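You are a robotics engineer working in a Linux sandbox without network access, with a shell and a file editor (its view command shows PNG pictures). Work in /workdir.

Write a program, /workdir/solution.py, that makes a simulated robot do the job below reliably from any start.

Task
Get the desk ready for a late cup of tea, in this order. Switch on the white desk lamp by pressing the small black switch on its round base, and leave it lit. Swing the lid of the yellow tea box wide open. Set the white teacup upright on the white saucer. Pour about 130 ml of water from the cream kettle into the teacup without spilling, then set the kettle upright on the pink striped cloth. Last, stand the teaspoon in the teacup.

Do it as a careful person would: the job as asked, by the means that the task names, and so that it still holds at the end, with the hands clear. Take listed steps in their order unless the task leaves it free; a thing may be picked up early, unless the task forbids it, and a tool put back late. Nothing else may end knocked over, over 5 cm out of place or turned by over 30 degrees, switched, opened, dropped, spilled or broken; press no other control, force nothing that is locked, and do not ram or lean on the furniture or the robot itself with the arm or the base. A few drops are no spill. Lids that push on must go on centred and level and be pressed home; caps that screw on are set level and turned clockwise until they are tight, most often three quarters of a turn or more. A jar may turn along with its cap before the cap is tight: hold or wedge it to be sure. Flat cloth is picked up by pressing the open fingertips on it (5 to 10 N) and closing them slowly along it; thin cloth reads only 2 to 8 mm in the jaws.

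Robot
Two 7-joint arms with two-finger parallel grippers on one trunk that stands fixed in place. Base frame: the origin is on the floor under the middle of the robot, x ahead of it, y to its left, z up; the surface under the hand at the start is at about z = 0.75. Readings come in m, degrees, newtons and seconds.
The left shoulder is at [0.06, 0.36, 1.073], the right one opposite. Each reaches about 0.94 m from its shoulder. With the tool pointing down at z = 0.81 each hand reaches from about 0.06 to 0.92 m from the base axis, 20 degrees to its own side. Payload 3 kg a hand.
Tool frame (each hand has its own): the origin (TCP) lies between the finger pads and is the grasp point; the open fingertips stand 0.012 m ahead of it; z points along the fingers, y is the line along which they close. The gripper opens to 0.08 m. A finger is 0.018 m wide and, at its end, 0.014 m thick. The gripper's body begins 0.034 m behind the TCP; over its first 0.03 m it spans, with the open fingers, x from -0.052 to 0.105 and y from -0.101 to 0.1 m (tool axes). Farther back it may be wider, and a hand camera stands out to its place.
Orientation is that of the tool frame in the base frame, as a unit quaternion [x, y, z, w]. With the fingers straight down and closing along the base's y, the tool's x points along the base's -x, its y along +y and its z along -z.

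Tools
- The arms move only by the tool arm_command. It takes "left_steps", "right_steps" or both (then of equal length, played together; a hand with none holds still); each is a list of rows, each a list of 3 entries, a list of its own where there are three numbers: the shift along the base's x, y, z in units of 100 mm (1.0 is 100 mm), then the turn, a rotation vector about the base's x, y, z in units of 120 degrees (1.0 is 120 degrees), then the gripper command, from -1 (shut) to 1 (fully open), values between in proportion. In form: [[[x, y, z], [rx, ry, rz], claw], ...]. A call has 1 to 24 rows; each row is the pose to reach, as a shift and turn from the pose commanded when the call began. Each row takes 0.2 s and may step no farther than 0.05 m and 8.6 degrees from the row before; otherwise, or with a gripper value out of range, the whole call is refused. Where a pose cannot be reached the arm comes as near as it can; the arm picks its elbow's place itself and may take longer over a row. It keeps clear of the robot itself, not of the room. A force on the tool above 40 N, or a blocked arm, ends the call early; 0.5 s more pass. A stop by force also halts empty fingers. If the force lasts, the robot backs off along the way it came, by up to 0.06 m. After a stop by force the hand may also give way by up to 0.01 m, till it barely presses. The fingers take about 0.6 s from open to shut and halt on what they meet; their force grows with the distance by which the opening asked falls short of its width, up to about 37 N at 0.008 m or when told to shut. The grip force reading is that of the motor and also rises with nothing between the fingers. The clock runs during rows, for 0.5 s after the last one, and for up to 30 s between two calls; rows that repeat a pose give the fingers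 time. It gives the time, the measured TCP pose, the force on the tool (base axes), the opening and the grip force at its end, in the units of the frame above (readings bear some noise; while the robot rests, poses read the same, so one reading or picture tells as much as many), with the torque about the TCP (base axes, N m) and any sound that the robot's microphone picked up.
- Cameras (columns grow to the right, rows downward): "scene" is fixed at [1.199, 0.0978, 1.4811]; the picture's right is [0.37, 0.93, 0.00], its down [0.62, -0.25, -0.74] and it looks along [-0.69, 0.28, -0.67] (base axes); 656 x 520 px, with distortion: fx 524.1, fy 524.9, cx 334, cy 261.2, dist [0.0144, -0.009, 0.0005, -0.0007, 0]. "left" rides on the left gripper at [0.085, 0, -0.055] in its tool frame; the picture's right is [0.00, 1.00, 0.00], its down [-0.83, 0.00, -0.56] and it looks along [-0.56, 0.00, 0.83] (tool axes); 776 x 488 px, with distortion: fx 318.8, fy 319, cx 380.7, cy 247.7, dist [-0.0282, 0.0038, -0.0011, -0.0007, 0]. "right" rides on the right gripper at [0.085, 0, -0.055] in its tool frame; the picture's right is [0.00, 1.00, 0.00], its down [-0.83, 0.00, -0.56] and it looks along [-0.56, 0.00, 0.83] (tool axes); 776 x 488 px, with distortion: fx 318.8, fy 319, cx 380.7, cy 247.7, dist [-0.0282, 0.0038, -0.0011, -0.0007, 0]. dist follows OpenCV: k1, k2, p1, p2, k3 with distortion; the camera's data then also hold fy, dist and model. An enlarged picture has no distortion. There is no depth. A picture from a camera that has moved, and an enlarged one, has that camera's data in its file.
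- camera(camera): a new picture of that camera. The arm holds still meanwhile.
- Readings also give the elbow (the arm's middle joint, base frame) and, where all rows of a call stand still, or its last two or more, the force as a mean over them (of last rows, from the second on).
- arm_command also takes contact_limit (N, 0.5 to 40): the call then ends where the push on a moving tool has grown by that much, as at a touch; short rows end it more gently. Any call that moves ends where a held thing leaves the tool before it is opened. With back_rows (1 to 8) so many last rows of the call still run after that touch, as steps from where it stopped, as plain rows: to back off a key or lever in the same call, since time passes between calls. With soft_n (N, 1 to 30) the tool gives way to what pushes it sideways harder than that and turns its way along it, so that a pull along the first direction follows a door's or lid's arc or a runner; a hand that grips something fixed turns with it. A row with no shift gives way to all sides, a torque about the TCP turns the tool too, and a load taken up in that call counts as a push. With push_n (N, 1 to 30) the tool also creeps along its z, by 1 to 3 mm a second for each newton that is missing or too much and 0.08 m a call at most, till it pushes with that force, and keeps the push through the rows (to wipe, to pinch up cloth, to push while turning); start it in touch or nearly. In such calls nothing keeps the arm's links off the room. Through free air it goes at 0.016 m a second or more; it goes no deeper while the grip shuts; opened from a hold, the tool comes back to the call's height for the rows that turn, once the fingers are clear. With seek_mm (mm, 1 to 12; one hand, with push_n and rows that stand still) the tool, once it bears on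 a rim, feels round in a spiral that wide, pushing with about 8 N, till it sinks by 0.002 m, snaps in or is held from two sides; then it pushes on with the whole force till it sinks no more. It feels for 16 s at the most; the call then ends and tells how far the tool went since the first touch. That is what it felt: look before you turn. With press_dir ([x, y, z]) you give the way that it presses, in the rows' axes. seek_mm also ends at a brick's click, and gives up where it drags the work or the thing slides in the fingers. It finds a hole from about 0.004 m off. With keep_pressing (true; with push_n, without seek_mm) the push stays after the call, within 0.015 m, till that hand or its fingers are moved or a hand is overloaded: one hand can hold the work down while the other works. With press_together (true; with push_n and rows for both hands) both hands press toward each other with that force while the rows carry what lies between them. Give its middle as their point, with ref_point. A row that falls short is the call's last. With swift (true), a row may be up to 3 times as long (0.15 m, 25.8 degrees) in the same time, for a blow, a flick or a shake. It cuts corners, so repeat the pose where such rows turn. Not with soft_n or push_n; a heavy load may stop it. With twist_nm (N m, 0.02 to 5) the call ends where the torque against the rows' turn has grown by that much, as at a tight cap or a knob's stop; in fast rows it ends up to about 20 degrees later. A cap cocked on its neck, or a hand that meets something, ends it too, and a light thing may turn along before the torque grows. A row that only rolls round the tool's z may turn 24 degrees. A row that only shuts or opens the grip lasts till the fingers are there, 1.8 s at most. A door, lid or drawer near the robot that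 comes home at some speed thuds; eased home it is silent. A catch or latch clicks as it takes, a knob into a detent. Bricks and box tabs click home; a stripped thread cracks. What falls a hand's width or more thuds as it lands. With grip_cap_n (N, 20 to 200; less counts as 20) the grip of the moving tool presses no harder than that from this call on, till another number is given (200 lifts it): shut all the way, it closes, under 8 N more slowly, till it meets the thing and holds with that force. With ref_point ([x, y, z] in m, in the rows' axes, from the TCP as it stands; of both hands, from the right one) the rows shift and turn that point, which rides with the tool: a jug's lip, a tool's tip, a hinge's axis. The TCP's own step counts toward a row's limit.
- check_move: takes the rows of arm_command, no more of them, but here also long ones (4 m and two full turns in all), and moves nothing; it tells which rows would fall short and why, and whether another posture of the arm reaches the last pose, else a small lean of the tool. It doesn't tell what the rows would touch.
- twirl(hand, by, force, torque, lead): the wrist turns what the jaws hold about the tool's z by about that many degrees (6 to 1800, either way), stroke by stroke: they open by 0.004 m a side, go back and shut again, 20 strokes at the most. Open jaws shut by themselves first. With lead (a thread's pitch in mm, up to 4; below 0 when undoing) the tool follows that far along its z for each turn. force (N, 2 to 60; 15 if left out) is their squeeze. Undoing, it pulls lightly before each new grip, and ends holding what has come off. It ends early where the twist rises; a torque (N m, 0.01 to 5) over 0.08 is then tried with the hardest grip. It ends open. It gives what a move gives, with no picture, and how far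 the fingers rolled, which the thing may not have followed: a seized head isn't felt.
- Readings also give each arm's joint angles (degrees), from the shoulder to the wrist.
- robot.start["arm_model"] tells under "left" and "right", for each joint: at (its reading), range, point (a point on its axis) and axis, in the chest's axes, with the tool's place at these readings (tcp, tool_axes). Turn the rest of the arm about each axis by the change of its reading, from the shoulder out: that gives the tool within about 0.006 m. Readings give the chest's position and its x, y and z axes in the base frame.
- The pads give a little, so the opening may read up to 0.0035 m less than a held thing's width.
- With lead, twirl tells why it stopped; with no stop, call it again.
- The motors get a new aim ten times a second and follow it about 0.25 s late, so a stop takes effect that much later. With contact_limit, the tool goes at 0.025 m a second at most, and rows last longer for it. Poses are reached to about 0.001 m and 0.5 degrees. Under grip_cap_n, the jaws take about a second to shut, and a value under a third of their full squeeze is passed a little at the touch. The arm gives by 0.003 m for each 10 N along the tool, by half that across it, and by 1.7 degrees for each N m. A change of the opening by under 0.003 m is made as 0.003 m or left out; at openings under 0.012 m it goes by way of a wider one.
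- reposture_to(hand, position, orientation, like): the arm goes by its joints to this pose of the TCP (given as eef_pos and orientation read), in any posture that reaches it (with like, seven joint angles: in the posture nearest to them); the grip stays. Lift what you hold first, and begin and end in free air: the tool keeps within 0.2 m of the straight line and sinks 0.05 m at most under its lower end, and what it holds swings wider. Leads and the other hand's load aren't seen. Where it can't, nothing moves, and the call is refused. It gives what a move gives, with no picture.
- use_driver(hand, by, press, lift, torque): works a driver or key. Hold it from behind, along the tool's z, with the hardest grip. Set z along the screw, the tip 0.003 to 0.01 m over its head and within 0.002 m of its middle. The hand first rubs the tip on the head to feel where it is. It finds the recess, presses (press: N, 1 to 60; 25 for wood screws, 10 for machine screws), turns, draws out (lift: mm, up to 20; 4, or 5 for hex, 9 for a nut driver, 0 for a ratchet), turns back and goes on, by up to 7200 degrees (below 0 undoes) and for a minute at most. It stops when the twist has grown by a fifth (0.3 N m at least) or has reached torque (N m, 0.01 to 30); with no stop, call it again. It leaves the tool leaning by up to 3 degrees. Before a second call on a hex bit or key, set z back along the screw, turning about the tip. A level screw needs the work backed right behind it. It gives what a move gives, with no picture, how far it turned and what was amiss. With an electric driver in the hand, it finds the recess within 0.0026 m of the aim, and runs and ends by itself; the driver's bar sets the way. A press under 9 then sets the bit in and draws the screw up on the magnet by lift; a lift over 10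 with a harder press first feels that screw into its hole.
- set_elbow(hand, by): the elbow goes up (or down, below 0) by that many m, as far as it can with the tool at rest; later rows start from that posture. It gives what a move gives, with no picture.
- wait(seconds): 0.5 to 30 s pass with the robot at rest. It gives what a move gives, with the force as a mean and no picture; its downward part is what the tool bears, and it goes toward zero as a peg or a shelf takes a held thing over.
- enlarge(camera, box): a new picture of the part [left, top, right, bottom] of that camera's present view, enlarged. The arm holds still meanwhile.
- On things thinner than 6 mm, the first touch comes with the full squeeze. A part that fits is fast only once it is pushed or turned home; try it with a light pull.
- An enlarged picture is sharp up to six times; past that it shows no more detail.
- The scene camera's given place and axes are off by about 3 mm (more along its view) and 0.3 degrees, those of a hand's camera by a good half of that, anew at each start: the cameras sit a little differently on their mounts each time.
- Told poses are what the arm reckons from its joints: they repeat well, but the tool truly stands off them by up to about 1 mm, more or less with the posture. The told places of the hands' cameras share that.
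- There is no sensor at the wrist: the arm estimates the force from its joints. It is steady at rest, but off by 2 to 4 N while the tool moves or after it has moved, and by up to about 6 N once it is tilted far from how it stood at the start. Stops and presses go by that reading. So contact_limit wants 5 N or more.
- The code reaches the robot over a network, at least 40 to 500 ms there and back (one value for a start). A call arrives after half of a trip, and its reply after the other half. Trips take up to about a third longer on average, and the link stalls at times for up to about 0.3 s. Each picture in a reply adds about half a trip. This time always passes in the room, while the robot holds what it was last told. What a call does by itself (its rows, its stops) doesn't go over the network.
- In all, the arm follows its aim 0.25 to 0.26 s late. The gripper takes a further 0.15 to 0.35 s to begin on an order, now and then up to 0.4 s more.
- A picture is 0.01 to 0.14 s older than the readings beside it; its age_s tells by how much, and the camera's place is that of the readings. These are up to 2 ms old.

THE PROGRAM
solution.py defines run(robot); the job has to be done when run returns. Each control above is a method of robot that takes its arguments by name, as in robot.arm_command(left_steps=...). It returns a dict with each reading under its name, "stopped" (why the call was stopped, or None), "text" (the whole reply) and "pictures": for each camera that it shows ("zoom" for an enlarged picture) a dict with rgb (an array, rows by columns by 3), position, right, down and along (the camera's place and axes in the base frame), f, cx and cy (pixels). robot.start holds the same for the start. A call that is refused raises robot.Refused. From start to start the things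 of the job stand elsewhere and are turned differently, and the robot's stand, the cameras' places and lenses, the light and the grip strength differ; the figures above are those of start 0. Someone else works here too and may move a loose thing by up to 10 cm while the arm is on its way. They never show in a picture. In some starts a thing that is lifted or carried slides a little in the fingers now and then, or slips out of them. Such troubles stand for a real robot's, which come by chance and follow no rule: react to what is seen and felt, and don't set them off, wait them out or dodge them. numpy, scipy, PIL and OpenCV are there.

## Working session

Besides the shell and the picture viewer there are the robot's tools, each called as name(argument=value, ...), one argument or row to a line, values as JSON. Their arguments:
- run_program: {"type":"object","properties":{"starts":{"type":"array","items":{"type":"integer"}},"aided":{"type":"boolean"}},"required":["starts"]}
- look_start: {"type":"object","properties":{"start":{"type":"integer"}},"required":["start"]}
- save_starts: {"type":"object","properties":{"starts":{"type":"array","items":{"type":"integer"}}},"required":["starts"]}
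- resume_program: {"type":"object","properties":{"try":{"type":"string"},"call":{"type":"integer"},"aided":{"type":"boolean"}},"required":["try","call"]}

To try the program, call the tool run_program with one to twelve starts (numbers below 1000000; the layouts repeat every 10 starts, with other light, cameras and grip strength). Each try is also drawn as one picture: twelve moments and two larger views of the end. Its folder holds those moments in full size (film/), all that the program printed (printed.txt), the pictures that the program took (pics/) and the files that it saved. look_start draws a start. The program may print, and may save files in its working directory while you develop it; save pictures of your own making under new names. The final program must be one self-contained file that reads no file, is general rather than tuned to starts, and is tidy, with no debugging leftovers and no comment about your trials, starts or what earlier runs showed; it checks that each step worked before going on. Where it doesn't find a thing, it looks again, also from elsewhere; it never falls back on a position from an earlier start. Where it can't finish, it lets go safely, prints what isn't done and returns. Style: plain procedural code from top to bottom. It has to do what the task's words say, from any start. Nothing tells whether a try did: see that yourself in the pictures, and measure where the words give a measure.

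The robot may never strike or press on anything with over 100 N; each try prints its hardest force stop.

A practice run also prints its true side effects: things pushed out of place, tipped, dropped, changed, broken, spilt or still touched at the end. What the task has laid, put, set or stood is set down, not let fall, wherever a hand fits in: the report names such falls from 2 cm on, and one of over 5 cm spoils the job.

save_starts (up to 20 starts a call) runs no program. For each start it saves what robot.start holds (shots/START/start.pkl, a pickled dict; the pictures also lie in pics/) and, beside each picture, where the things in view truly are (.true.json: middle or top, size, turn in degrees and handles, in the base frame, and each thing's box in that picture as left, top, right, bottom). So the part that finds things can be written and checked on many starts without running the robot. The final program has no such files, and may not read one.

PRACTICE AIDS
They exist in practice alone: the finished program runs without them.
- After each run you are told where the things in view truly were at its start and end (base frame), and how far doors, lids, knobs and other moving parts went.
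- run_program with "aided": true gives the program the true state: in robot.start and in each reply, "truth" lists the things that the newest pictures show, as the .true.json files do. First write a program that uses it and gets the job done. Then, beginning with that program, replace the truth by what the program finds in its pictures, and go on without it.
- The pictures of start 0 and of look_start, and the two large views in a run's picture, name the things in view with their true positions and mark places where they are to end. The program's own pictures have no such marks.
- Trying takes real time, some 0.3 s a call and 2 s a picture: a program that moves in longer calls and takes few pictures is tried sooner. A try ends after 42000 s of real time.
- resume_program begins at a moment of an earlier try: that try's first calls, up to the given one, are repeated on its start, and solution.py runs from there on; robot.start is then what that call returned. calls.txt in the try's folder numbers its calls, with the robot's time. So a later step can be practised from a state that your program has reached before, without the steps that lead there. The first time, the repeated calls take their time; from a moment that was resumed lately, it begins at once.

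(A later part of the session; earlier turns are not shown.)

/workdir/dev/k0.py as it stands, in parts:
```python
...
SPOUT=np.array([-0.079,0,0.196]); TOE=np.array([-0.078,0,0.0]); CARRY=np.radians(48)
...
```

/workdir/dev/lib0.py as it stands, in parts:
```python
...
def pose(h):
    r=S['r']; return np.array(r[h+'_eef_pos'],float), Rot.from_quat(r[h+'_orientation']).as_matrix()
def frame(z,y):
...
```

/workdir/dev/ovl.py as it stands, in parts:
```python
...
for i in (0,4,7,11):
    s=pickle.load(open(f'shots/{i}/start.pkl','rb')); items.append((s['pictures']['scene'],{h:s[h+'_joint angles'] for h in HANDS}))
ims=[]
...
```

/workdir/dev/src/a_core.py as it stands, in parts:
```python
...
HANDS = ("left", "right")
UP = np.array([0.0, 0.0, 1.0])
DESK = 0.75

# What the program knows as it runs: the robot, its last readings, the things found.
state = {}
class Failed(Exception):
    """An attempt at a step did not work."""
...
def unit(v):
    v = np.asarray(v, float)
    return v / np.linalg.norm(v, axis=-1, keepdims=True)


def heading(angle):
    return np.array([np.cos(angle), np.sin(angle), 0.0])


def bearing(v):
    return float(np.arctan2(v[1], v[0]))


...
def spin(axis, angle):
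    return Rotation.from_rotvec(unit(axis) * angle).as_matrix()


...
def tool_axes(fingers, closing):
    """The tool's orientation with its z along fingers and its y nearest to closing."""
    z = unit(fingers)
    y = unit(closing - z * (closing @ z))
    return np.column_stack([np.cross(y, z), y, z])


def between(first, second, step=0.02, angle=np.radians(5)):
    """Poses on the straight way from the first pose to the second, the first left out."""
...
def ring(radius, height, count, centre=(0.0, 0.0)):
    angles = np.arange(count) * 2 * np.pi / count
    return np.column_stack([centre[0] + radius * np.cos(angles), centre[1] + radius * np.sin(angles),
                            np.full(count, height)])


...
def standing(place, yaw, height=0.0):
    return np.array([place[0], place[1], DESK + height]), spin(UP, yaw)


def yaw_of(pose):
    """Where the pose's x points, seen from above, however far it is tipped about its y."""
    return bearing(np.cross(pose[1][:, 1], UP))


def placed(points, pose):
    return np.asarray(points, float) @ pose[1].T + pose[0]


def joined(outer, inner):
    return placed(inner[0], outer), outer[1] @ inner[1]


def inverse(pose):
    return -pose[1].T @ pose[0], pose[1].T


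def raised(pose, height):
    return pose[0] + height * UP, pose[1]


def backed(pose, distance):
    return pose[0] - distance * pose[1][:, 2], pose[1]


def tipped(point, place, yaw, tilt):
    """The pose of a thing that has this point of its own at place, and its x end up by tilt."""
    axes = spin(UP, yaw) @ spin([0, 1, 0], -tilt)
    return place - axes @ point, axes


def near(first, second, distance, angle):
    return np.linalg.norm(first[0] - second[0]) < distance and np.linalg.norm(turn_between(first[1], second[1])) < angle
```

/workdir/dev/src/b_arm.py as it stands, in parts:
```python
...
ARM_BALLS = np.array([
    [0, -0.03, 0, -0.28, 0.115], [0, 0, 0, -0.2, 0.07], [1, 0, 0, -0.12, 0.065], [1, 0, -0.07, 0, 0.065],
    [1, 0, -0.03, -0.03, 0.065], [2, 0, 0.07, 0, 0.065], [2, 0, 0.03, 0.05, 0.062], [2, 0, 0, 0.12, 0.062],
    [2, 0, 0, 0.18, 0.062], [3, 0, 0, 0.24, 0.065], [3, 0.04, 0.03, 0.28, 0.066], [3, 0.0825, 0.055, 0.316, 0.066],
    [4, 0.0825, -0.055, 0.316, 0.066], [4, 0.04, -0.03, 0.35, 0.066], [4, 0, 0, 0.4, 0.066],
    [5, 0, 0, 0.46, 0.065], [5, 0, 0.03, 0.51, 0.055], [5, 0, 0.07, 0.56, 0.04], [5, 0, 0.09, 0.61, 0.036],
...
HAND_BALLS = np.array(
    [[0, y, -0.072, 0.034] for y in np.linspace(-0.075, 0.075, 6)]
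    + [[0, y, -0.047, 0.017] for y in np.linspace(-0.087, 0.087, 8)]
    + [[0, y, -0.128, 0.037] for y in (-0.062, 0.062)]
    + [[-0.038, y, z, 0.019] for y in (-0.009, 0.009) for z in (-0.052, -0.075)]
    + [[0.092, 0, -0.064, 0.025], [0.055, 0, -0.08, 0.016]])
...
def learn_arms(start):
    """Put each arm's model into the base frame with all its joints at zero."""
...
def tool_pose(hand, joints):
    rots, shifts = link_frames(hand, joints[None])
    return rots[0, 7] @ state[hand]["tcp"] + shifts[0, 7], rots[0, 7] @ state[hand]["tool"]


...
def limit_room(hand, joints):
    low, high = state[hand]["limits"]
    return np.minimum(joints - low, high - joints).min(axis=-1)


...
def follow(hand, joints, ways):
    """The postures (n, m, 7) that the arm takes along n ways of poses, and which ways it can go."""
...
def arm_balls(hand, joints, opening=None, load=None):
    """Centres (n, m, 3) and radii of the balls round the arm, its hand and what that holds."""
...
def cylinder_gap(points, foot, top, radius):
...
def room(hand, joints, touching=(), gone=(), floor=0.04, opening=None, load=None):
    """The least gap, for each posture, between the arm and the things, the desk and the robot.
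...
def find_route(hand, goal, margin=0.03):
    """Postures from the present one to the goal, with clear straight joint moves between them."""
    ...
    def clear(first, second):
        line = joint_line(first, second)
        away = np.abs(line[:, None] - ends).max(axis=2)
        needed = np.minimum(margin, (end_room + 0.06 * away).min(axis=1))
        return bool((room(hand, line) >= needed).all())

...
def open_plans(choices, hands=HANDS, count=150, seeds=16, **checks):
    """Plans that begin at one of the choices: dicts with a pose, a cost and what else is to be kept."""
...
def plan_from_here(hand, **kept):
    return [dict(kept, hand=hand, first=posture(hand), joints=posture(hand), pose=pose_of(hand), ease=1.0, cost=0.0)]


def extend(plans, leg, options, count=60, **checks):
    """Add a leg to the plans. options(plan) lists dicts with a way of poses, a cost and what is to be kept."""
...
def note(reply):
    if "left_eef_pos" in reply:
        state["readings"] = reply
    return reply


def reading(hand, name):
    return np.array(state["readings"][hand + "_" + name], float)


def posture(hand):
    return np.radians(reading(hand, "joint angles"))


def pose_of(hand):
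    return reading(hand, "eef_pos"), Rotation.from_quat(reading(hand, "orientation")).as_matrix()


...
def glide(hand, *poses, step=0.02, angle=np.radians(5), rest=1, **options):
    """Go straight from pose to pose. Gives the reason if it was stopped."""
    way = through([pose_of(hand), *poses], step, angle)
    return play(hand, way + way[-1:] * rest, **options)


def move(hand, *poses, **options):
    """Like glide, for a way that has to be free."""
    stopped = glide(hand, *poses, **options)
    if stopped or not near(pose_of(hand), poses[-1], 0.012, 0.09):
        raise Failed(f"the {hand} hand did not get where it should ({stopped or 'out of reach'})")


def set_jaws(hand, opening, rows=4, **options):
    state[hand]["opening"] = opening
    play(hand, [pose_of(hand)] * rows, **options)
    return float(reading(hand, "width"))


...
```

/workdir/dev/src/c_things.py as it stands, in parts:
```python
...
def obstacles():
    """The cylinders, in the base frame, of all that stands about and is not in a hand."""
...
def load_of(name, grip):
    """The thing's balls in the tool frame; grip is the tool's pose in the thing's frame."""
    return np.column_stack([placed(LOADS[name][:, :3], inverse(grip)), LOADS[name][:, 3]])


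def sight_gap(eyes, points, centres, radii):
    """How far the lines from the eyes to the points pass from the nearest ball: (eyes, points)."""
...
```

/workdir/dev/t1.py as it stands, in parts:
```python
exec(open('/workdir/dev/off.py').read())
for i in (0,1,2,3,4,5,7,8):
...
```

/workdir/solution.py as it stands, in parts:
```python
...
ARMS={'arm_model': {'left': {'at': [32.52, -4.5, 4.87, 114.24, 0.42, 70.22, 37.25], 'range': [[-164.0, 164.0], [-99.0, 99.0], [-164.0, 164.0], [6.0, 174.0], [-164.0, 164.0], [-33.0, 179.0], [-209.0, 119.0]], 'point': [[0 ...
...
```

```bash
cd /workdir; cat > dev/src/m_hands.py <<'E'


# ---------------------------------------------------------------- what the steps share

def camera_pose(eye, target, down):
    """The tool's pose that puts its camera at eye, looking at target, with this way down in the picture."""
    along = unit(target - eye)
    down = unit(down - along * (down @ along))
    axes = np.column_stack([np.cross(down, along), down, along]) @ CAMERA_AXES.T
    return eye - axes @ CAMERA_PLACE, axes


def lookouts(hand, eyes, target, cost):
    """Plans, best first, that point the hand's camera at target and leave the scene camera its view."""
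    choices = []
    for eye in eyes:
        across = unit(np.cross(UP, target - eye) + 1e-6)
        choices += [dict(pose=camera_pose(eye, target, down), cost=cost(eye) + extra)
                    for down, extra in ((UP + 0.1 * np.cross(across, UP), 0), (across, 0.1), (-across, 0.1))]
    plans = open_plans(choices, hands=(hand,), seeds=6, floor=0.1)
    watched = np.array([target] + [pose[0] + 0.04 * UP for pose in state["things"].values()])
    for plan in plans:
        centres, radii = arm_balls(hand, plan["first"][None])
        hidden = sight_gap(state["scene eye"][None], watched, centres[0], radii)[0] < 0.05
        plan["cost"] += 0.3 * hidden[0] + 0.15 * hidden[1:].sum()
    return sorted(plans, key=worth, reverse=True)


def go_home(hand):
    """Take the arm high up on its own side, where its camera overlooks the desk."""
    arm = state[hand]
    if "home" not in arm:
        side = 1 if hand == "left" else -1
        known = [pose[0] for pose in state["things"].values()] or [np.array([0.55, 0, DESK])]
        eyes = [np.array([x, side * y, z]) for x in (0.15, 0.25, 0.35) for y in (0.5, 0.58, 0.66) for z in (1.3, 1.4)]
        plans = lookouts(hand, eyes, np.mean(known, axis=0), lambda eye: eye[0] - abs(eye[1]))
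        if not plans:
            raise Failed(f"no resting place for the {hand} arm")
        arm["home"] = plans[0]["first"]
    if np.abs(posture(hand) - arm["home"]).max() > 0.1:
        travel(hand, arm["home"])


def best(plans, what):
    if not plans:
        raise Failed(f"no way to {what}")
    return plans[0]


def approach(name, planner, opening):
    """Take a hand to where its plan begins, and look at the thing from there and from each of the plan's stations.

    Gives the plan and a function that moves a planned pose along with where the thing turned out to be.
    """
    for _ in range(5):
        plan, thought = best(planner(), f"get at the {name}"), state["things"][name]
        hand, way_back = plan["hand"], []

        def follow_thing(pose):
            return joined(state["things"][name], joined(inverse(thought), pose))

        set_jaws(hand, opening)
        travel(hand, plan["first"])
        for station in [None, *plan.get("stations", ())]:
            if station is not None:
                way_back.insert(0, pose_of(hand))
                move(hand, follow_thing(station))
            if not look_closely(name, hand) or not near(follow_thing(plan["aim"]), plan["aim"], 0.02, np.radians(15)):
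                break
        else:
            return plan, follow_thing
        if way_back:
            move(hand, *way_back)
        go_home(hand)
        survey(name)
    raise Failed(f"the {name} was never where it had been seen")


def take(hand, name, least, most):
    """Shut the fingers on a thing and note how it sits in them."""
    width = set_jaws(hand, 0)
    if not least < width < most:
        raise Failed(f"the fingers missed the {name}")
    arm = state[hand]
    arm.update(holds=name, widths=(least, most), trail=[pose_of(hand)])
    arm["grip"] = joined(inverse(state["things"][name]), pose_of(hand))
    arm["load"] = load_of(name, arm["grip"])


def check_hold(hand):
    """Make sure that the thing is still in the fingers, and see how it sits in them now."""
    arm = state[hand]
    least, most = arm["widths"]
    if not least < reading(hand, "width") < most:
        name, arm["trail"] = arm["holds"], []
        raise Failed(f"the {name} slipped out of the fingers")
    look_at_load(hand)
    arm["load"] = load_of(arm["holds"], arm["grip"])


def held_pose(hand):
    return joined(pose_of(hand), inverse(state[hand]["grip"]))


def carry(hand, *poses, **options):
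    """Take what the hand holds through these poses of its own, on a way that has to be free."""
    way = [joined(pose, state[hand]["grip"]) for pose in poses]
    state[hand]["trail"] += way[:-1]
    move(hand, *way, **options)
    state[hand]["trail"].append(way[-1])


def lower(hand, pose, spare=0.008):
    """Let what the hand holds down on to its pose, or that much deeper, until it touches."""
    return glide(hand, raised(joined(pose, state[hand]["grip"]), -spare), step=0.0015, contact_limit=6)


def let_go(hand, opening):
    arm = state[hand]
    state["things"][arm["holds"]] = held_pose(hand)
    arm.update(holds=None, load=np.zeros((0, 4)), trail=[])
    set_jaws(hand, opening, rows=5)


def withdraw(hand):
    """After a failed attempt: put back what the hand holds, the way it came, and take the hand clear."""
    arm = state[hand]
    if arm["holds"]:
        if arm["trail"]:
            glide(hand, *arm["trail"][::-1], step=0.008, angle=0.04, contact_limit=20)
        let_go(hand, float(reading(hand, "width")) + 0.022)
    elif reading(hand, "width") > 0.002 and arm["opening"] < reading(hand, "width"):
        set_jaws(hand, float(reading(hand, "width")) + 0.022)
    if room(hand, posture(hand)[None])[0] < 0.015:
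        glide(hand, backed(pose_of(hand), 0.06), step=0.008, contact_limit=15)
    go_home(hand)
E
cat > dev/src/n_steps.py <<'E'


# ---------------------------------------------------------------- the lamp

def plan_lamp():
    switch = placed(SWITCH, state["things"]["lamp"])
    choices = []
    for lean in np.radians([0, 15, 30, 40, 50]):
        for turn in np.radians(np.arange(0, 360, 20)):
            fingers = heading(turn) * np.sin(lean) - UP * np.cos(lean)
            for roll in np.radians([0, 180] if lean < 0.4 else [180, 155, 205]):
                axes = spin(fingers, roll) @ tool_axes(fingers, heading(turn + np.pi / 2))
                corner = np.r_[-np.clip(axes[2, :2] / 0.3, -1, 1) * [0.007, 0.009], 0.012]
                aim = switch - axes @ corner, axes
                choices.append(dict(pose=raised(backed(aim, 0.06), 0.015), aim=aim, cost=0.35 * lean))
    plans = open_plans(choices, count=400, seeds=12, opening=0, floor=0.03)
    return extend(plans, "press", lambda plan: [dict(way=[raised(plan["aim"], 0.01), raised(plan["aim"], -0.004)])],
                  touching=("lamp base",), floor=None, opening=0)


def switch_on_lamp():
    plan, follow_thing = approach("lamp", plan_lamp, 0)
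    hand, aim = plan["hand"], follow_thing(plan["aim"])
    start = pose_of(hand)
    for force in (14, 22, 30):
        if lamp_is_lit():
            break
        move(hand, raised(aim, 0.008), step=0.012)
        glide(hand, raised(aim, -0.018), step=0.0015, contact_limit=force)
        move(hand, raised(aim, 0.01), start, step=0.012)
    go_home(hand)
    if not lamp_is_lit():
        raise Failed("the lamp stayed dark")


# ---------------------------------------------------------------- the tea box

def lid_way(lean, side, push):
    """In the box's frame: tool poses that hook the lid's edge with the fingertips and swing it back."""
    axes = tool_axes([-np.sin(lean), 0, -np.cos(lean)], np.array([0, -1.0, 0]))
    corner = axes @ [0.008, 0, 0.011]
    way = [(0.04, 0.039), (0.03 - push, 0.039), (0.03 - push, 0.048)]
    for angle in np.radians(np.arange(10, 115, 13)):
        radius = np.interp(angle, np.radians([0, 60, 114]), [0.06, 0.054, 0.046])
        way.append((HINGE[0] - push + radius * np.cos(angle - 0.03), HINGE[2] + radius * np.sin(angle - 0.03)))
    way += [(-0.03, 0.105), (0, 0.14)]
    return [(np.array([x, side, z]) - corner, axes) for x, z in way]


def plan_lid():
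    choices = []
    for lean in np.radians([15, 22, 30, 40]):
        for side in (0, -0.012, 0.012):
            way = [joined(state["things"]["box"], pose) for pose in lid_way(lean, side, 0.004)]
            choices.append(dict(pose=raised(backed(way[0], 0.03), 0.04), aim=way[1], swing=way,
                                cost=abs(lean - 0.6) + 10 * abs(side)))
    return extend(open_plans(choices, seeds=40, opening=0, gone=("lid",)), "swing", lambda plan: [dict(way=plan["swing"])],
                  touching=("box",), gone=("lid",), floor=None, opening=0)


def open_tea_box():
    plan, follow_thing = approach("box", plan_lid, 0)
    hand, way = plan["hand"], [follow_thing(pose) for pose in plan["swing"]]
    state["lid open"] = True
    move(hand, way[0], step=0.008, contact_limit=10)
    glide(hand, way[1], step=0.002, contact_limit=6)
    move(hand, *way[2:-2], step=0.003, rest=2, contact_limit=15)
    move(hand, *way[-2:], step=0.01)
    opened = lid_angle(hand)
    go_home(hand)
    if opened < np.radians(95):
        raise Failed(f"the lid is open by {np.degrees(opened):.0f} degrees only")


# ---------------------------------------------------------------- the cup

def plan_cup():
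    cup, saucer = state["things"]["cup"], state["things"]["saucer"]
    choices = []
    for turn in np.radians(np.arange(60, 301, 20)):
        for closing in (heading(turn), -heading(turn)):
            grip = heading(turn) * 0.0405 + UP * 0.053, tool_axes(-UP - 0.15 * heading(turn), closing)
            choices.append(dict(pose=raised(joined(cup, grip), 0.07), aim=joined(cup, grip), grip=grip,
                                cost=0.1 * max(0, np.cos(turn))))
    plans = extend(open_plans(choices, opening=0.03), "down", lambda plan: [dict(way=[plan["aim"]])],
                   touching=("cup",), floor=None, opening=0.03)
    return plan_cup_way(plans)


def plan_cup_way(plans):
    """Add the way on to the saucer: low over the desk, straight or round what stands between."""
    goal = state["things"]["saucer"][0]

    def options(plan):
        cup = joined(plan["pose"], inverse(plan["grip"]))
        aside = np.cross(UP, unit(goal - cup[0] + 1e-6))
        found = []
        for height, detour, turn in [(h, d, t) for h in (0.034, 0.07, 0.13) for d in (0, -0.05, 0.05, -0.1, 0.1)
                                     for t in (0, -0.7, 0.7)]:
            yaw = yaw_of(cup)
            stops = [standing(cup[0], yaw, height), standing((cup[0] + goal) / 2 + detour * aside, yaw + turn / 2, height),
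                     standing(goal, yaw + turn, height), standing(goal, yaw + turn, 0.034)]
            found.append(dict(way=[joined(stop, plan["grip"]) for stop in stops], stops=stops,
                              cost=5 * height + abs(detour) + 0.1 * abs(turn)))
        return found

    plans = extend(plans[:16], "over", options, gone=("cup", "saucer"), floor=None, opening=0.004,
                   load=lambda plan: load_of("cup", plan["grip"]))
    return extend(plans, "on", lambda plan: [dict(way=[raised(plan["pose"], -0.028), raised(plan["pose"], 0.04)])],
                  gone=("cup",), touching=("saucer",), floor=None, opening=0.03)


def cup_is_on_saucer():
    cup, saucer = state["things"]["cup"], state["things"]["saucer"]
    return np.linalg.norm((cup[0] - saucer[0])[:2]) < 0.008


def set_cup_on_saucer():
    plan, follow_thing = approach("cup", plan_cup, 0.03)
    hand = plan["hand"]
    move(hand, follow_thing(plan["aim"]), step=0.008, contact_limit=8)
    take(hand, "cup", 0.0015, 0.009)
    carry(hand, raised(held_pose(hand), 0.015), step=0.005)
    for _ in range(4):
        check_hold(hand)
        survey("saucer", hand)
        plan = best(plan_cup_way(plan_from_here(hand, grip=state[hand]["grip"])), "carry the cup to the saucer")
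        carry(hand, *plan["stops"], step=0.012, angle=0.06)
        check_hold(hand)
        if look_closely("saucer", hand) and np.linalg.norm((state["things"]["saucer"][0] - held_pose(hand)[0])[:2]) < 0.02:
            break
    else:
        raise Failed("the saucer was never where it had been seen")
    seat = standing(state["things"]["saucer"][0], yaw_of(held_pose(hand)), WELL)
    carry(hand, raised(seat, 0.02), raised(seat, 0.008), step=0.006)
    lower(hand, seat)
    let_go(hand, 0.03)
    move(hand, raised(pose_of(hand), 0.07), step=0.01)
    seen = look_closely("cup", hand) and look_closely("saucer", hand)
    go_home(hand)
    if not seen or not cup_is_on_saucer():
        raise Failed("the cup does not stand in the middle of the saucer")
E
cat > dev/src/o_kettle.py <<'E'


# ---------------------------------------------------------------- the kettle

# The fingers hold the full kettle only near its balance, so it is rocked on to its toe and
# carried tipped forward, well short of where it pours.
CARRY_TILT = np.radians(46)
CARRY_HEIGHT = 0.055


def kettle_grips():
    """Grips on the upright of the handle, from either side, closing in the handle's plane."""
    bar, grips = unit([-0.055, 0, 1]), []
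    for side in (1, -1):
        for pitch, skew in np.radians([(0, 20), (0, 30), (15, 23), (30, 26)]):
            level = side * np.array([0, 1.0, 0]) * np.cos(skew) - np.cross([0, 1, 0], bar) * np.sin(skew)
            fingers = level * np.cos(pitch) - bar * np.sin(pitch)
            for camera_up in (1, -1) if pitch == 0 else (1,):
                axes = tool_axes(fingers, camera_up * np.cross(level, bar))
                grips.append(((np.array([0.125, 0, 0.14]) - 0.003 * fingers, axes),
                              0.3 * pitch + (skew - 0.35) + 0.15 * (camera_up < 0)))
    return grips


def kettle_leg(plans, leg, options, count=60, **checks):
    """Add a leg for the held kettle; options(plan, its pose) lists dicts with the kettle's stops."""
    def tool_options(plan):
        found = options(plan, joined(plan["pose"], inverse(plan["grip"])))
        return [{**option, leg + " stops": option["stops"], "way": [joined(stop, plan["grip"]) for stop in option["stops"]]}
                for option in found]
    return extend(plans, leg, tool_options, count, gone=("kettle",), floor=None, opening=0.026,
                  load=lambda plan: load_of("kettle", plan["grip"]), **checks)


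def carry_stops(kettle, goal, turn, rise):
    """The kettle's poses from where it hangs until its toe is at goal, turned, and arching by rise."""
    toe, yaw = placed(TOE, kettle), yaw_of(kettle)
    return [tipped(TOE, toe + part * (goal - toe) + rise * min(1, 3 * part, 3 - 3 * part) * UP, yaw + part * turn, CARRY_TILT)
            for part in np.linspace(0, 1, 7)[1:]]


def pouring(yaw, tilt, clearance):
    """The kettle's pose with its spout over the cup, as low as the cup and the toe's clearance allow."""
    cup = state["things"]["cup"][0]
    over_toe = (spin([0, 1, 0], -tilt) @ (SPOUT - TOE))[2] + 0.008
    height = max(DESK + clearance + over_toe, cup[2] + 0.084)
    return tipped(SPOUT, np.r_[cup[:2], height] + 0.02 * heading(yaw), yaw, tilt)


def plan_kettle(kettle=None):
    kettle = kettle or state["things"]["kettle"]
    choices = [dict(pose=raised(backed(joined(kettle, grip), 0.1), 0.04), stations=[backed(joined(kettle, grip), 0.05)],
                    aim=joined(kettle, grip), grip=grip, cost=cost) for grip, cost in kettle_grips()]
    plans = extend(open_plans(choices, seeds=40, opening=0.045), "in",
                   lambda plan: [dict(way=[*plan["stations"], plan["aim"]])], touching=("kettle",), floor=None, opening=0.045)
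    return plan_lift(plans)


def plan_lift(plans):
    def options(plan, kettle):
        toe, yaw, found = placed(TOE, kettle), yaw_of(kettle), []
        for turn in np.radians([0, -25, 25, -50, 50]):
            stops = [tipped(TOE, toe, yaw + turn * np.clip(1.5 * part - 0.3, 0, 1), CARRY_TILT * part)
                     for part in np.linspace(0, 1, 7)[1:]]
            found.append(dict(stops=stops + [raised(stops[-1], CARRY_HEIGHT)], cost=0.4 * abs(turn)))
        return found

    return plan_pour(kettle_leg(plans, "lift", options, count=40))


def plan_pour(plans):
    def over(plan, kettle):
        found = []
        for turn in np.radians(np.arange(-200, 201, 20)):
            yaw = yaw_of(kettle) + turn
            goal = placed(TOE, pouring(yaw, CARRY_TILT, CARRY_HEIGHT))
            found += [dict(stops=carry_stops(kettle, goal, turn, rise), cost=0.05 * abs(turn) + 2 * rise) for rise in (0, 0.07)]
        return found

    def tilting(plan, kettle):
        yaw = yaw_of(kettle)
        clearance = 0.014 if desk_is_bare(placed(ring(0.05, 0, 8, (0.17, 0)), standing(state["things"]["cup"][0], yaw))) else 0.044
        stops = [pouring(yaw, tilt, clearance) for tilt in np.radians([46, 55, 65, 75, 84, 65, 46])]
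        return [dict(stops=stops + [kettle], clearance=clearance, cost=5 * clearance)]

    plans = kettle_leg(plans, "over", over, count=200)
    rim = placed(ring(0.035, 0.06, 8), state["things"]["cup"])
    for plan in plans:
        centres, radii = arm_balls(plan["hand"], plan["joints"][None], 0.026, load_of("kettle", plan["grip"]))
        plan["cost"] += 0.3 * (sight_gap(state["scene eye"][None], rim, centres[0], radii).min() < 0.01)
    return plan_rest(kettle_leg(plans, "pour", tilting, count=40, touching=("cup",)))


def plan_rest(plans):
    cloth = state["things"]["cloth"][0] + 0.005 * UP

    def over(plan, kettle):
        found = []
        for turn in np.radians(np.arange(-160, 161, 20)):
            goal = placed(TOE, standing(cloth, yaw_of(kettle) + turn, CARRY_HEIGHT))
            found += [dict(stops=carry_stops(kettle, goal, turn, rise), cost=0.05 * abs(turn) + 2 * rise) for rise in (0, 0.07)]
        return found

    def landing(plan, kettle):
        toe = np.r_[placed(TOE, kettle)[:2], cloth[2]]
        return [dict(stops=[tipped(TOE, toe, yaw_of(kettle), tilt) for tilt in np.linspace(CARRY_TILT, 0, 6)])]

    plans = kettle_leg(kettle_leg(plans, "rest", over, count=200), "land", landing)
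    return extend(plans, "out", lambda plan: [dict(way=[backed(plan["pose"], 0.05), raised(backed(plan["pose"], 0.09), 0.04)])],
                  gone=("kettle",), floor=None, opening=0.045)
E
cat > dev/truth.py <<'E'


# ---- dev only
import time
TR={}
_note=note
def note(reply):
    for t in reply.get('truth',[]) or []: TR[t['name']]=t
    return _note(reply)
def true_things(T=None):
    T=T or TR; out={}
    def f(n,name,off):
        if n in T:
            a=np.radians(T[n]['yaw']); out[name]=standing((np.array(T[n]['centre'])-off*heading(a))[:2],a,T[n]['foot_top_z'][0]-DESK)
    f('kettle','kettle',0.031); f('teacup','cup',0.013); f('saucer','saucer',0); f('teaspoon','spoon',0)
    if 'dish cloth' in T:
        c=np.array(T['dish cloth']['corners']); out['cloth']=standing(c.mean(axis=0)[:2],bearing(c[1]-c[0]))
    l=T.get('tea box lid')
    if l:
        fr=-unit(np.cross(l['axis'],UP)); a=bearing(fr); out['box']=standing((np.array(l['pivot'])+0.030*fr)[:2],a)
        if 'tea box' in T:
            b=np.radians(T['tea box']['yaw']); a=b+np.round((a-b)/(np.pi/2))*np.pi/2
            out['box']=standing(np.array(T['tea box']['centre'][:2]),a)
    if 'desk lamp switch' in T and l:
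        if 'lampyaw' not in state: state['lampyaw']=np.round(a/(np.pi/4))*(np.pi/4)-np.radians(55)
        ya=state['lampyaw']; sw=np.array(T['desk lamp switch']['centre'])
        out['lamp']=standing((sw-0.055*heading(ya+np.radians(58)))[:2],ya)
    return out
def begin(robot):
    state.update({'robot':robot,'random':np.random.default_rng(0),'things':{},'lid open':False}); note(robot.start)
    learn_arms(robot.start if 'arm_model' in robot.start else ARMS); state['things'].update(true_things())
    for h in HANDS: state[h]['opening']=float(reading(h,'width'))
    state['scene eye']=np.array((robot.start['pictures'] if 'scene' in robot.start.get('pictures',{}) else robot.camera(camera='scene')['pictures'])['scene']['position'])
def snap(cam='scene'):
    return note(state['robot'].camera(camera=cam))['pictures'][cam]
def weigh(h,tag=''):
    r=note(state['robot'].wait(seconds=1.0)); print(tag,'F',r[h+'_mean force'],'T',r[h+'_torque'],'w',r[h+'_width'],'gf',r[h+'_grasp_force'],'t',r['clock'])
def pz(cam,pic,P,rad):
    d=np.asarray(P,float)-pic['position']; z=d@pic['along']; c=np.array([pic['cx']+pic['f']*(d@pic['right'])/z,pic['cy']+pic['f']*(d@pic['down'])/z]); s=pic['f']*rad/z
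    H,W=pic['rgb'].shape[:2]
    box=[int(max(0,c[0]-s)),int(max(0,c[1]-s)),int(min(W,c[0]+s)),int(min(H,c[1]+s))]
    return note(state['robot'].enlarge(camera=cam,box=box))['pictures']['zoom']
E
grep '^ARMS=' dev/old/truth.py >> dev/truth.py
cat > dev/stub.py <<'E'

CAMERA_PLACE=np.array([0.085,0,-0.055])
CAMERA_AXES=np.column_stack([[0,1,0],np.cross(unit([-0.5625,0,0.8268]),[0,1,0]),unit([-0.5625,0,0.8268])])
def desk_is_bare(p): return True
E
cat > dev/off.py <<'E'
import sys; sys.path.insert(0,"/workdir/dev")
import pickle,json,glob,os
for f in sorted(glob.glob('/workdir/dev/src/[a-y]_*.py'))+['/workdir/dev/truth.py']+(['/workdir/dev/stub.py'] if os.environ.get('STUB','1')=='1' else []): exec(compile(open(f).read(),f,'exec'))
np.set_printoptions(precision=3,suppress=True,linewidth=200)
class Refused(Exception): pass
class Fake:
    Refused=Refused
    def __init__(s,i):
        s.start=pickle.load(open(f'/workdir/shots/{i}/start.pkl','rb')); s.start['truth']=[t for c in ('scene','left','right') for t in json.load(open(f'/workdir/shots/{i}/pics/000_{c}.true.json'))['things']]
def load_start(i):
    state.clear(); TR.clear(); r=Fake(i); begin(r); return r
def put(hand,q):
    R=dict(state['readings']); p,a=tool_pose(hand,q); R[hand+'_joint angles']=np.degrees(q); R[hand+'_eef_pos']=p; R[hand+'_orientation']=Rotation.from_matrix(a).as_quat(); state['readings']=R
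def fake_travel(hand,goal):
    route=find_route(hand,goal) or find_route(hand,goal,0.012)
    if not route: print('   NO ROUTE',hand)
    put(hand,goal); return route
E
cat > /tmp/p1.py <<'E'
exec(open('/workdir/dev/off.py').read())
travel=fake_travel
def show(tag,f):
    t=time.time(); P=f(); t=time.time()-t
    if not P: print('  ',tag,'NONE %.1fs'%t); return
    p=P[0]; print('  ',tag,p['hand'],'ease %.2f cost %.2f n=%d %.1fs'%(p['ease'],p['cost'],len(P),t),np.degrees(p['first']).round(),'route',len(find_route(p['hand'],p['first']) or [])); return p
for i in map(int,sys.argv[1:]):
    load_start(i); print(i)
    for h in HANDS: go_home(h)
    print('   home',[(pose_of(h)[0],np.degrees(posture(h)).round()) for h in HANDS])
    show('lamp',plan_lamp); show('lid',plan_lid); state['lid open']=True; show('cup',plan_cup)
    T=state['things']; T['cup']=standing(T['saucer'][0],yaw_of(T['cup']),WELL)
    p=show('kettle',plan_kettle)
    if p: print('      yaws',[int(np.degrees(yaw_of(p[k+' stops'][-1]))) for k in ('lift','over','rest')],p['grip'][1][:,[0,2]].T.round(1).tolist())
E
python3 /tmp/p1.py 0 1 2 3 4 5 6 7 8 9
```

```text
0
   home [(array([0.223, 0.6  , 1.264]), array([-35., -48., -17., 130.,  -0.,  96., -86.])), (array([ 0.193, -0.569,  1.292]), array([-12., -56., -33., 124.,   1., 110., -95.]))]
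   lamp left ease 0.70 cost 0.42 n=60 1.3s [   6.   40.  -27.  104. -124.    8.  -52.] route 3
   lid left ease 0.07 cost 0.47 n=35 0.4s [  8.   5. -17. 151. -33.  14.  68.] route 3
   cup left ease 1.00 cost 0.27 n=50 1.9s [   5.    1.   -2.  152.  -13.   33. -136.] route 3
   kettle left ease 1.00 cost 0.74 n=57 5.8s [-51.  13.  34. 136.  32.  98.  27.] route 3
      yaws [121, -79, -79] [[-0.2, 0.2, 1.0], [-0.4, 0.9, -0.3]]
1
   home [(array([0.19 , 0.567, 1.292]), array([ -34.,  -46.,  -24.,  123.,    9.,  113., -113.])), (array([ 0.223, -0.602,  1.261]), array([-25., -51., -22., 131.,  -7.,  96., -79.]))]
   lamp right ease 0.77 cost 0.43 n=60 1.9s [   1.   54.    6.   78. -108.    7.  -98.] route 2
   lid right ease 1.00 cost 0.33 n=60 0.5s [ 42.  21. -22. 136.  -7.   5.  30.] route 2
   cup right ease 1.00 cost 0.25 n=51 2.6s [ 29.   7.  -0. 142.   3.  39. -78.] route 2
   kettle right ease 0.06 cost 0.32 n=45 5.0s [ 50.   9.  20. 156. -39. 103. -10.] route 3
      yaws [177, 177, 157] [[-0.1, 0.0, 1.0], [-0.3, 0.9, -0.0]]
2
   home [(array([0.191, 0.569, 1.383]), array([  1., -53., -32., 105.,  -2., 121., -87.])), (array([ 0.22 , -0.596,  1.264]), array([-23., -53., -23., 130.,  -7.,  98., -81.]))]
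   lamp right ease 0.77 cost 0.43 n=60 1.2s [   4.   55.    7.   77. -102.   10. -102.] route 2
   lid right ease 0.07 cost 0.45 n=44 0.4s [ 37.  22. -12. 127.  -6.  18.  31.] route 2
   cup right ease 1.00 cost 0.58 n=31 1.9s [  39.   10.   -1.  139.  -15.   33. -160.] route 2
   kettle right ease 0.93 cost 0.43 n=44 8.8s [ 40.  47.  -4.  88. -40. 124. -26.] route 2
      yaws [0, -119, -119] [[-0.1, -0.0, 1.0], [-0.3, -0.9, -0.0]]
3
   home [(array([0.191, 0.569, 1.386]), array([  2., -53., -33., 105.,  -1., 121., -86.])), (array([ 0.225, -0.603,  1.262]), array([-24., -51., -23., 131.,  -7.,  96., -77.]))]
   lamp NONE 1.5s
   lid right ease 1.00 cost 0.20 n=60 0.4s [ 45.  28. -27. 131.  -8.  -4.  32.] route 3
   cup NONE 0.7s
   kettle right ease 1.00 cost 0.48 n=40 9.0s [-22.  46.  -8.  90.  54. 123.  27.] route 2
      yaws [0, 140, 140] [[-0.1, 0.0, 1.0], [-0.3, 0.9, -0.0]]
4
   home [(array([0.19 , 0.568, 1.383]), array([  2., -53., -32., 105.,  -2., 121., -87.])), (array([ 0.218, -0.595,  1.263]), array([-23., -53., -23., 131.,  -7.,  98., -82.]))]
   lamp right ease 0.77 cost 0.43 n=60 1.7s [   4.   55.    7.   77. -102.   10. -102.] route 2
   lid left ease 1.00 cost 0.21 n=60 0.5s [ 74.  44. -34. 103.  -3.  19.  55.] route 3
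   cup right ease 0.96 cost 0.32 n=44 2.2s [  44.    6.    1.  143.   -8.   38. -118.] route 2
   kettle right ease 0.90 cost 0.75 n=47 9.6s [ -9.  40.  -7. 101.  42. 123.  18.] route 2
      yaws [71, 151, 131] [[-0.1, 0.0, 1.0], [-0.3, 0.9, -0.0]]
5
   home [(array([0.221, 0.597, 1.265]), array([-35., -49., -17., 130.,  -0.,  97., -89.])), (array([ 0.193, -0.569,  1.291]), array([-12., -56., -33., 124.,   1., 110., -95.]))]
   lamp left ease 0.77 cost 0.42 n=60 1.8s [ -24.   36.    8.  108. -120.   23.  -22.] route 3
   lid left ease 1.00 cost 0.25 n=60 0.5s [ 92.  57. -73. 149.  92.  24. -11.] route 5
   cup NONE 1.0s
   kettle left ease 0.06 cost 0.61 n=58 8.0s [-11.  14.  -8. 148.  96.  89.  15.] route 3
      yaws [45, -135, 165] [[-0.1, -0.0, 1.0], [-0.3, -0.9, -0.0]]
6
   home [(array([0.191, 0.569, 1.383]), array([  1., -53., -32., 105.,  -2., 121., -87.])), (array([ 0.22 , -0.596,  1.264]), array([-23., -53., -23., 130.,  -7.,  98., -81.]))]
   lamp right ease 0.77 cost 0.43 n=60 1.2s [   4.   55.    7.   77. -102.   10. -102.] route 2
   lid right ease 0.36 cost 0.58 n=45 0.4s [ 51.  24. -27. 128.  12.  18.  17.] route 2
   cup right ease 0.95 cost 0.56 n=30 2.0s [ 30.  18.   4. 125.  -2.  45. -89.] route 2
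   kettle right ease 0.93 cost 0.48 n=49 9.7s [ 58.  51. -26.  90. -31. 117. -35.] route 2
      yaws [0, -140, -119] [[-0.1, -0.0, 1.0], [-0.3, -0.9, -0.0]]
7
   home [(array([0.19 , 0.568, 1.383]), array([  2., -53., -32., 105.,  -2., 121., -87.])), (array([ 0.219, -0.596,  1.263]), array([-23., -53., -23., 131.,  -7.,  98., -82.]))]
   lamp right ease 0.77 cost 0.43 n=60 1.5s [   4.   55.    7.   77. -102.   10. -102.] route 2
   lid left ease 1.00 cost 0.21 n=60 0.4s [ 74.  44. -34. 103.  -3.  19.  55.] route 3
   cup right ease 1.00 cost 0.33 n=35 2.1s [ 20.   9.  17. 139.  -2.  40. -79.] route 2
   kettle NONE 0.6s
8
   home [(array([0.193, 0.571, 1.381]), array([  0., -52., -31., 106.,  -3., 120., -86.])), (array([ 0.216, -0.59 ,  1.267]), array([-22., -53., -25., 130.,  -6.,  99., -85.]))]
   lamp right ease 0.67 cost 0.43 n=60 1.1s [   4.   58.   14.   75. -100.   17. -107.] route 2
   lid right ease 0.07 cost 0.46 n=43 0.4s [ 47.  26. -18. 122.  -0.  21.  32.] route 2
   cup left ease 1.00 cost 0.36 n=35 2.0s [  33.   17.    7.  132.    1.   23. -109.] route 2
   kettle right ease 1.00 cost 0.54 n=59 7.3s [ 28.  53.   8.  65.  23. 130.  25.] route 3
      yaws [80, 140, 140] [[-0.2, 0.2, 1.0], [-0.4, 0.9, -0.3]]
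9
   home [(array([0.191, 0.568, 1.29 ]), array([ -34.,  -47.,  -24.,  124.,    8.,  112., -112.])), (array([ 0.218, -0.595,  1.263]), array([-23., -53., -23., 131.,  -7.,  98., -82.]))]
   lamp right ease 0.77 cost 0.43 n=60 1.4s [   4.   55.    7.   77. -102.   10. -102.] route 2
   lid right ease 1.00 cost 0.21 n=60 0.4s [ 64.  27. -37. 136.   4.  -4.  30.] route 3
   cup right ease 1.00 cost 0.57 n=52 1.9s [  25.    6.   16.  144.  -12.   37. -123.] route 3
   kettle right ease 0.91 cost 0.43 n=40 8.3s [ 42.  47.  -6.  88. -39. 124. -27.] route 2
      yaws [0, -119, -119] [[-0.1, -0.0, 1.0], [-0.3, -0.9, -0.0]]
```

```bash
cd /workdir; cat >> dev/off.py <<'E'
_extend=extend
def verbose():
    global extend
    def extend(plans,leg,options,count=60,**kw):
        out=_extend(plans,leg,options,count,**kw); print('      ',leg,len(plans),'->',len(out),'best ease %.2f'%max([p['ease'] for p in out] or [0]),'(in %.2f)'%max([p['ease'] for p in plans] or [0])); return out
def why(hand,q,opening=None,load=None,gone=()):
    c,r=arm_balls(hand,q[None],opening,load); c=c[0]; out=[]
    for n,cy in obstacles().items():
        if n in gone: continue
        g=np.array([cylinder_gap(c[9:],*y)-r[9:] for y in cy]); k=np.unravel_index(g.argmin(),g.shape)
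        if g.min()<0.03: out.append((n,int(k[0]),int(k[1])+9,round(float(g.min())*1000)))
    return out,'lim',int(np.degrees(limit_room(hand,q))),'low',int(1000*(c[9:,2]-r[9:]-DESK).min())
def trace(p,leg,q,pose,**kw):
    tr,able=follow(p['hand'],q[None],[[pose,*p[leg]]])
    for k in range(0,tr.shape[1],max(1,tr.shape[1]//10)): print('   ',k,np.degrees(tr[0,k]).round(),why(p['hand'],tr[0,k],**kw))
E
cat > /tmp/p2.py <<'E'
exec(open('/workdir/dev/off.py').read())
travel=fake_travel; verbose()
def st(i):
    load_start(i); print('start',i)
    for h in HANDS: go_home(h)
print(len(ARM_BALLS),len(HAND_BALLS))
for i in (0,2):
    st(i); p=plan_lid()[0]; trace(p,'swing',p['first'],tool_pose(p['hand'],p['first']),opening=0)
st(3); plan_lamp(); state['lid open']=True; plan_cup()
st(5); state['lid open']=True; plan_cup()
E
python3 /tmp/p2.py
```

```text
27 22
start 0
       swing 150 -> 34 best ease 0.07 (in 1.00)
    0 [ 14.   5. -22. 151. -31.  13.  67.] ([], 'lim', 22, 'low', 107)
    1 [ 14.  10. -23. 151. -32.   9.  68.] ([], 'lim', 23, 'low', 84)
    2 [ 14.  15. -23. 149. -33.   6.  70.] ([('cup', 0, 47, 25), ('box', 0, 51, 11)], 'lim', 24, 'low', 61)
    3 [ 14.  20. -24. 148. -34.   2.  71.] ([('cup', 0, 47, 2), ('box', 1, 49, -12)], 'lim', 25, 'low', 38)
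    4 [ 11.  21. -21. 146. -33.   3.  69.] ([('cup', 0, 47, 2), ('box', 0, 49, -12)], 'lim', 27, 'low', 38)
    5 [ 10.  19. -21. 147. -32.   4.  68.] ([('cup', 0, 47, 11), ('box', 0, 49, -3)], 'lim', 27, 'low', 47)
    6 [  9.  17. -20. 147. -32.   6.  67.] ([('cup', 0, 47, 21), ('box', 0, 49, 7)], 'lim', 27, 'low', 58)
    7 [  8.  15. -18. 147. -30.   8.  65.] ([('box', 0, 49, 20)], 'lim', 27, 'low', 70)
    8 [  6.  13. -17. 146. -29.  10.  63.] ([], 'lim', 27, 'low', 81)
    9 [  4.  13. -16. 145. -27.  11.  60.] ([], 'lim', 28, 'low', 90)
    10 [  3.  12. -15. 144. -25.  12.  58.] ([], 'lim', 29, 'low', 96)
    11 [  1.  13. -14. 142. -23.  13.  55.] ([], 'lim', 31, 'low', 99)
    12 [  0.  14. -13. 141. -21.  14.  53.] ([], 'lim', 33, 'low', 99)
    13 [ -1.  16. -12. 139. -20.  14.  52.] ([], 'lim', 34, 'low', 97)
    14 [ -2.  17. -12. 137. -19.  14.  50.] ([], 'lim', 36, 'low', 92)
    15 [  0.  13. -13. 141. -21.  14.  53.] ([], 'lim', 33, 'low', 104)
    16 [  2.   9. -13. 143. -22.  16.  54.] ([], 'lim', 30, 'low', 122)
    17 [  3.   5. -13. 145. -23.  19.  56.] ([], 'lim', 28, 'low', 139)
start 2
       swing 150 -> 42 best ease 0.07 (in 1.00)
    0 [ 17.  22.   6. 126. -24.  20.  44.] ([], 'lim', 47, 'low', 107)
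    1 [ 18.  25.   4. 125. -26.  17.  45.] ([], 'lim', 48, 'low', 84)
    2 [ 19.  29.   3. 124. -27.  15.  47.] ([('cup', 0, 47, 25), ('box', 0, 51, 11)], 'lim', 48, 'low', 61)
    3 [ 20.  32.   1. 122. -28.  13.  48.] ([('cup', 0, 47, 2), ('box', 0, 51, -12)], 'lim', 46, 'low', 38)
    4 [ 19.  33.   2. 120. -27.  14.  47.] ([('cup', 0, 47, 3), ('box', 0, 49, -12)], 'lim', 47, 'low', 38)
    5 [ 18.  32.   3. 120. -27.  15.  46.] ([('cup', 0, 47, 12), ('box', 0, 51, -3)], 'lim', 48, 'low', 47)
    6 [ 18.  31.   4. 120. -26.  16.  45.] ([('cup', 0, 47, 22), ('box', 0, 51, 7)], 'lim', 49, 'low', 58)
    7 [ 17.  30.   5. 120. -25.  18.  44.] ([('box', 0, 49, 20)], 'lim', 50, 'low', 70)
    8 [ 16.  29.   6. 119. -25.  20.  43.] ([], 'lim', 52, 'low', 81)
    9 [ 15.  29.   7. 117. -24.  21.  41.] ([], 'lim', 54, 'low', 90)
    10 [ 14.  30.   7. 115. -23.  23.  40.] ([], 'lim', 55, 'low', 96)
    11 [ 14.  31.   8. 113. -22.  24.  39.] ([], 'lim', 57, 'low', 99)
    12 [ 13.  32.   8. 110. -22.  25.  38.] ([], 'lim', 58, 'low', 99)
    13 [ 13.  34.   8. 108. -21.  26.  37.] ([], 'lim', 58, 'low', 97)
    14 [ 13.  36.   8. 105. -21.  26.  37.] ([], 'lim', 59, 'low', 92)
    15 [ 13.  32.   8. 110. -22.  26.  38.] ([], 'lim', 58, 'low', 104)
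    16 [ 13.  28.   9. 114. -21.  26.  38.] ([], 'lim', 59, 'low', 122)
    17 [ 13.  24.   9. 117. -21.  27.  38.] ([], 'lim', 56, 'low', 139)
start 3
       press 187 -> 0 best ease 0.00 (in 1.00)
       down 142 -> 60 best ease 1.00 (in 1.00)
       over 16 -> 0 best ease 0.00 (in 1.00)
       on 0 -> 0 best ease 0.00 (in 0.00)
start 5
       down 76 -> 56 best ease 1.00 (in 1.00)
       over 16 -> 0 best ease 0.00 (in 1.00)
       on 0 -> 0 best ease 0.00 (in 0.00)
```

```bash
cd /workdir; sed -i 's/np.array(\[0, -1.0, 0\]))/np.array([0, 1.0, 0]))/' dev/src/n_steps.py
cat > /tmp/p2.py <<'E'
exec(open('/workdir/dev/off.py').read())
travel=fake_travel; verbose()
def st(i):
    load_start(i); print('start',i)
    for h in HANDS: go_home(h)
for i in (0,2,8):
    st(i); p=plan_lid()[0]; print(p['ease'],p['cost'])
_pcw=plan_cup_way
for i in (3,5):
    st(i); state['lid open']=True
    plan_cup_way=lambda p:p
    P=plan_cup()
    for p in P[:16:3]:
        cup=state['things']['cup']; goal=state['things']['saucer'][0]; aside=np.cross(UP,unit(goal-cup[0])); yaw=yaw_of(cup)
        print(p['hand'],p['ease'],np.degrees(bearing(p['aim'][0]-cup[0])))
        stops=[standing(cup[0],yaw,0.034),standing((cup[0]+goal)/2+0.1*aside,yaw,0.034),standing(goal,yaw,0.034)]
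        p['w']=[joined(s,p['grip']) for s in stops]
        trace(p,'w',p['joints'],p['pose'],opening=0.004,load=load_of('cup',p['grip']),gone=('cup','saucer'))
        if p is P[3]: break
E
python3 /tmp/p2.py
```

```text
start 0
       swing 150 -> 21 best ease 0.18 (in 1.00)
0.07077037478928322 0.4434699463886222
start 2
       swing 150 -> 60 best ease 0.92 (in 1.00)
0.9243678184479432 0.5563038283818149
start 8
       swing 150 -> 38 best ease 0.38 (in 1.00)
0.2815239560992544 0.4382280739055619
start 3
       down 150 -> 60 best ease 1.00 (in 1.00)
left 1.0 -11.000000000000016
    0 [ 48.  36.  11. 108.  -0.  42. -44.] ([], 'lim', 62, 'low', -2)
    1 [ 48.  34.  11. 109.  -0.  43. -44.] ([], 'lim', 64, 'low', 14)
    2 [ 48.  33.  11. 109.   0.  45. -44.] ([], 'lim', 65, 'low', 31)
    3 [ 47.  34.  11. 105.   0.  47. -45.] ([], 'lim', 64, 'low', 31)
    4 [ 46.  37.  10. 102.  -0.  49. -47.] ([], 'lim', 62, 'low', 31)
    5 [ 45.  39.   9.  97.  -0.  51. -48.] ([], 'lim', 60, 'low', 31)
    6 [ 44.  41.   9.  93.  -1.  53. -50.] ([], 'lim', 57, 'low', 31)
    7 [ 43.  44.   9.  88.  -1.  55. -51.] ([], 'lim', 54, 'low', 31)
    8 [ 42.  47.   8.  82.  -1.  58. -53.] ([], 'lim', 51, 'low', 31)
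    9 [ 41.  51.   8.  76.  -1.  61. -54.] ([], 'lim', 48, 'low', 31)
    10 [ 41.  55.   7.  68.  -1.  64. -55.] ([], 'lim', 44, 'low', 31)
    11 [ 42.  61.   7.  56.  -1.  70. -55.] ([], 'lim', 37, 'low', 31)
    12 [ 44.  76.   7.  29.  -2.  82. -54.] ([], 'lim', 22, 'low', 31)
left 1.0 -11.000000000000016
    0 [ 37.  39.  23. 108. -12.  42. -36.] ([], 'lim', 60, 'low', -2)
    1 [ 36.  37.  23. 109. -11.  44. -36.] ([], 'lim', 62, 'low', 14)
    2 [ 36.  35.  24. 109. -10.  45. -37.] ([], 'lim', 64, 'low', 31)
    3 [ 35.  37.  23. 105. -11.  47. -38.] ([], 'lim', 62, 'low', 31)
    4 [ 34.  39.  23. 101. -11.  49. -40.] ([], 'lim', 60, 'low', 31)
    5 [ 34.  41.  22.  97. -11.  51. -42.] ([], 'lim', 58, 'low', 31)
    6 [ 33.  43.  21.  93. -11.  54. -44.] ([], 'lim', 55, 'low', 31)
    7 [ 33.  46.  21.  88. -12.  56. -45.] ([], 'lim', 53, 'low', 31)
    8 [ 33.  49.  20.  82. -12.  59. -47.] ([], 'lim', 50, 'low', 31)
    9 [ 33.  52.  20.  76. -12.  62. -49.] ([], 'lim', 46, 'low', 31)
    10 [ 33.  56.  19.  68. -12.  65. -50.] ([], 'lim', 42, 'low', 31)
    11 [ 36.  63.  19.  55. -12.  71. -51.] ([], 'lim', 36, 'low', 31)
    12 [ 41.  77.  17.  28. -12.  83. -52.] ([], 'lim', 22, 'low', 31)
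start 5
       down 76 -> 56 best ease 1.00 (in 1.00)
right 1.0 86.0
    0 [ 48.  48.  23.  91. -24.  55. -95.] ([], 'lim', 51, 'low', -2)
    1 [ 47.  46.  23.  91. -24.  56. -96.] ([], 'lim', 53, 'low', 14)
    2 [ 47.  44.  24.  91. -23.  58. -96.] ([], 'lim', 54, 'low', 31)
    3 [ 48.  48.  23.  84. -23.  61. -98.] ([], 'lim', 50, 'low', 31)
    4 [ 49.  53.  23.  76. -23.  65. -99.] ([], 'lim', 46, 'low', 31)
    5 [  51.   58.   22.   66.  -23.   69. -101.] ([], 'lim', 41, 'low', 31)
    6 [  54.   65.   21.   52.  -23.   75. -104.] ([], 'lim', 34, 'low', 31)
    7 [  57.   74.   19.   35.  -22.   81. -107.] ([], 'lim', 25, 'low', 31)
right 1.0 86.0
    0 [ 34.  55.  41.  89. -42.  61. -87.] ([], 'lim', 44, 'low', -2)
    1 [ 33.  53.  42.  90. -41.  63. -87.] ([], 'lim', 45, 'low', 14)
    2 [ 32.  52.  43.  90. -40.  64. -87.] ([], 'lim', 47, 'low', 31)
    3 [ 35.  55.  42.  83. -40.  67. -89.] ([], 'lim', 43, 'low', 31)
    4 [ 38.  59.  41.  74. -40.  70. -92.] ([], 'lim', 40, 'low', 31)
    5 [ 41.  63.  40.  64. -40.  74. -95.] ([], 'lim', 35, 'low', 31)
    6 [ 46.  69.  39.  51. -40.  79. -99.] ([], 'lim', 29, 'low', 31)
    7 [  52.   76.   36.   34.  -38.   84. -104.] ([], 'lim', 22, 'low', 30)
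```

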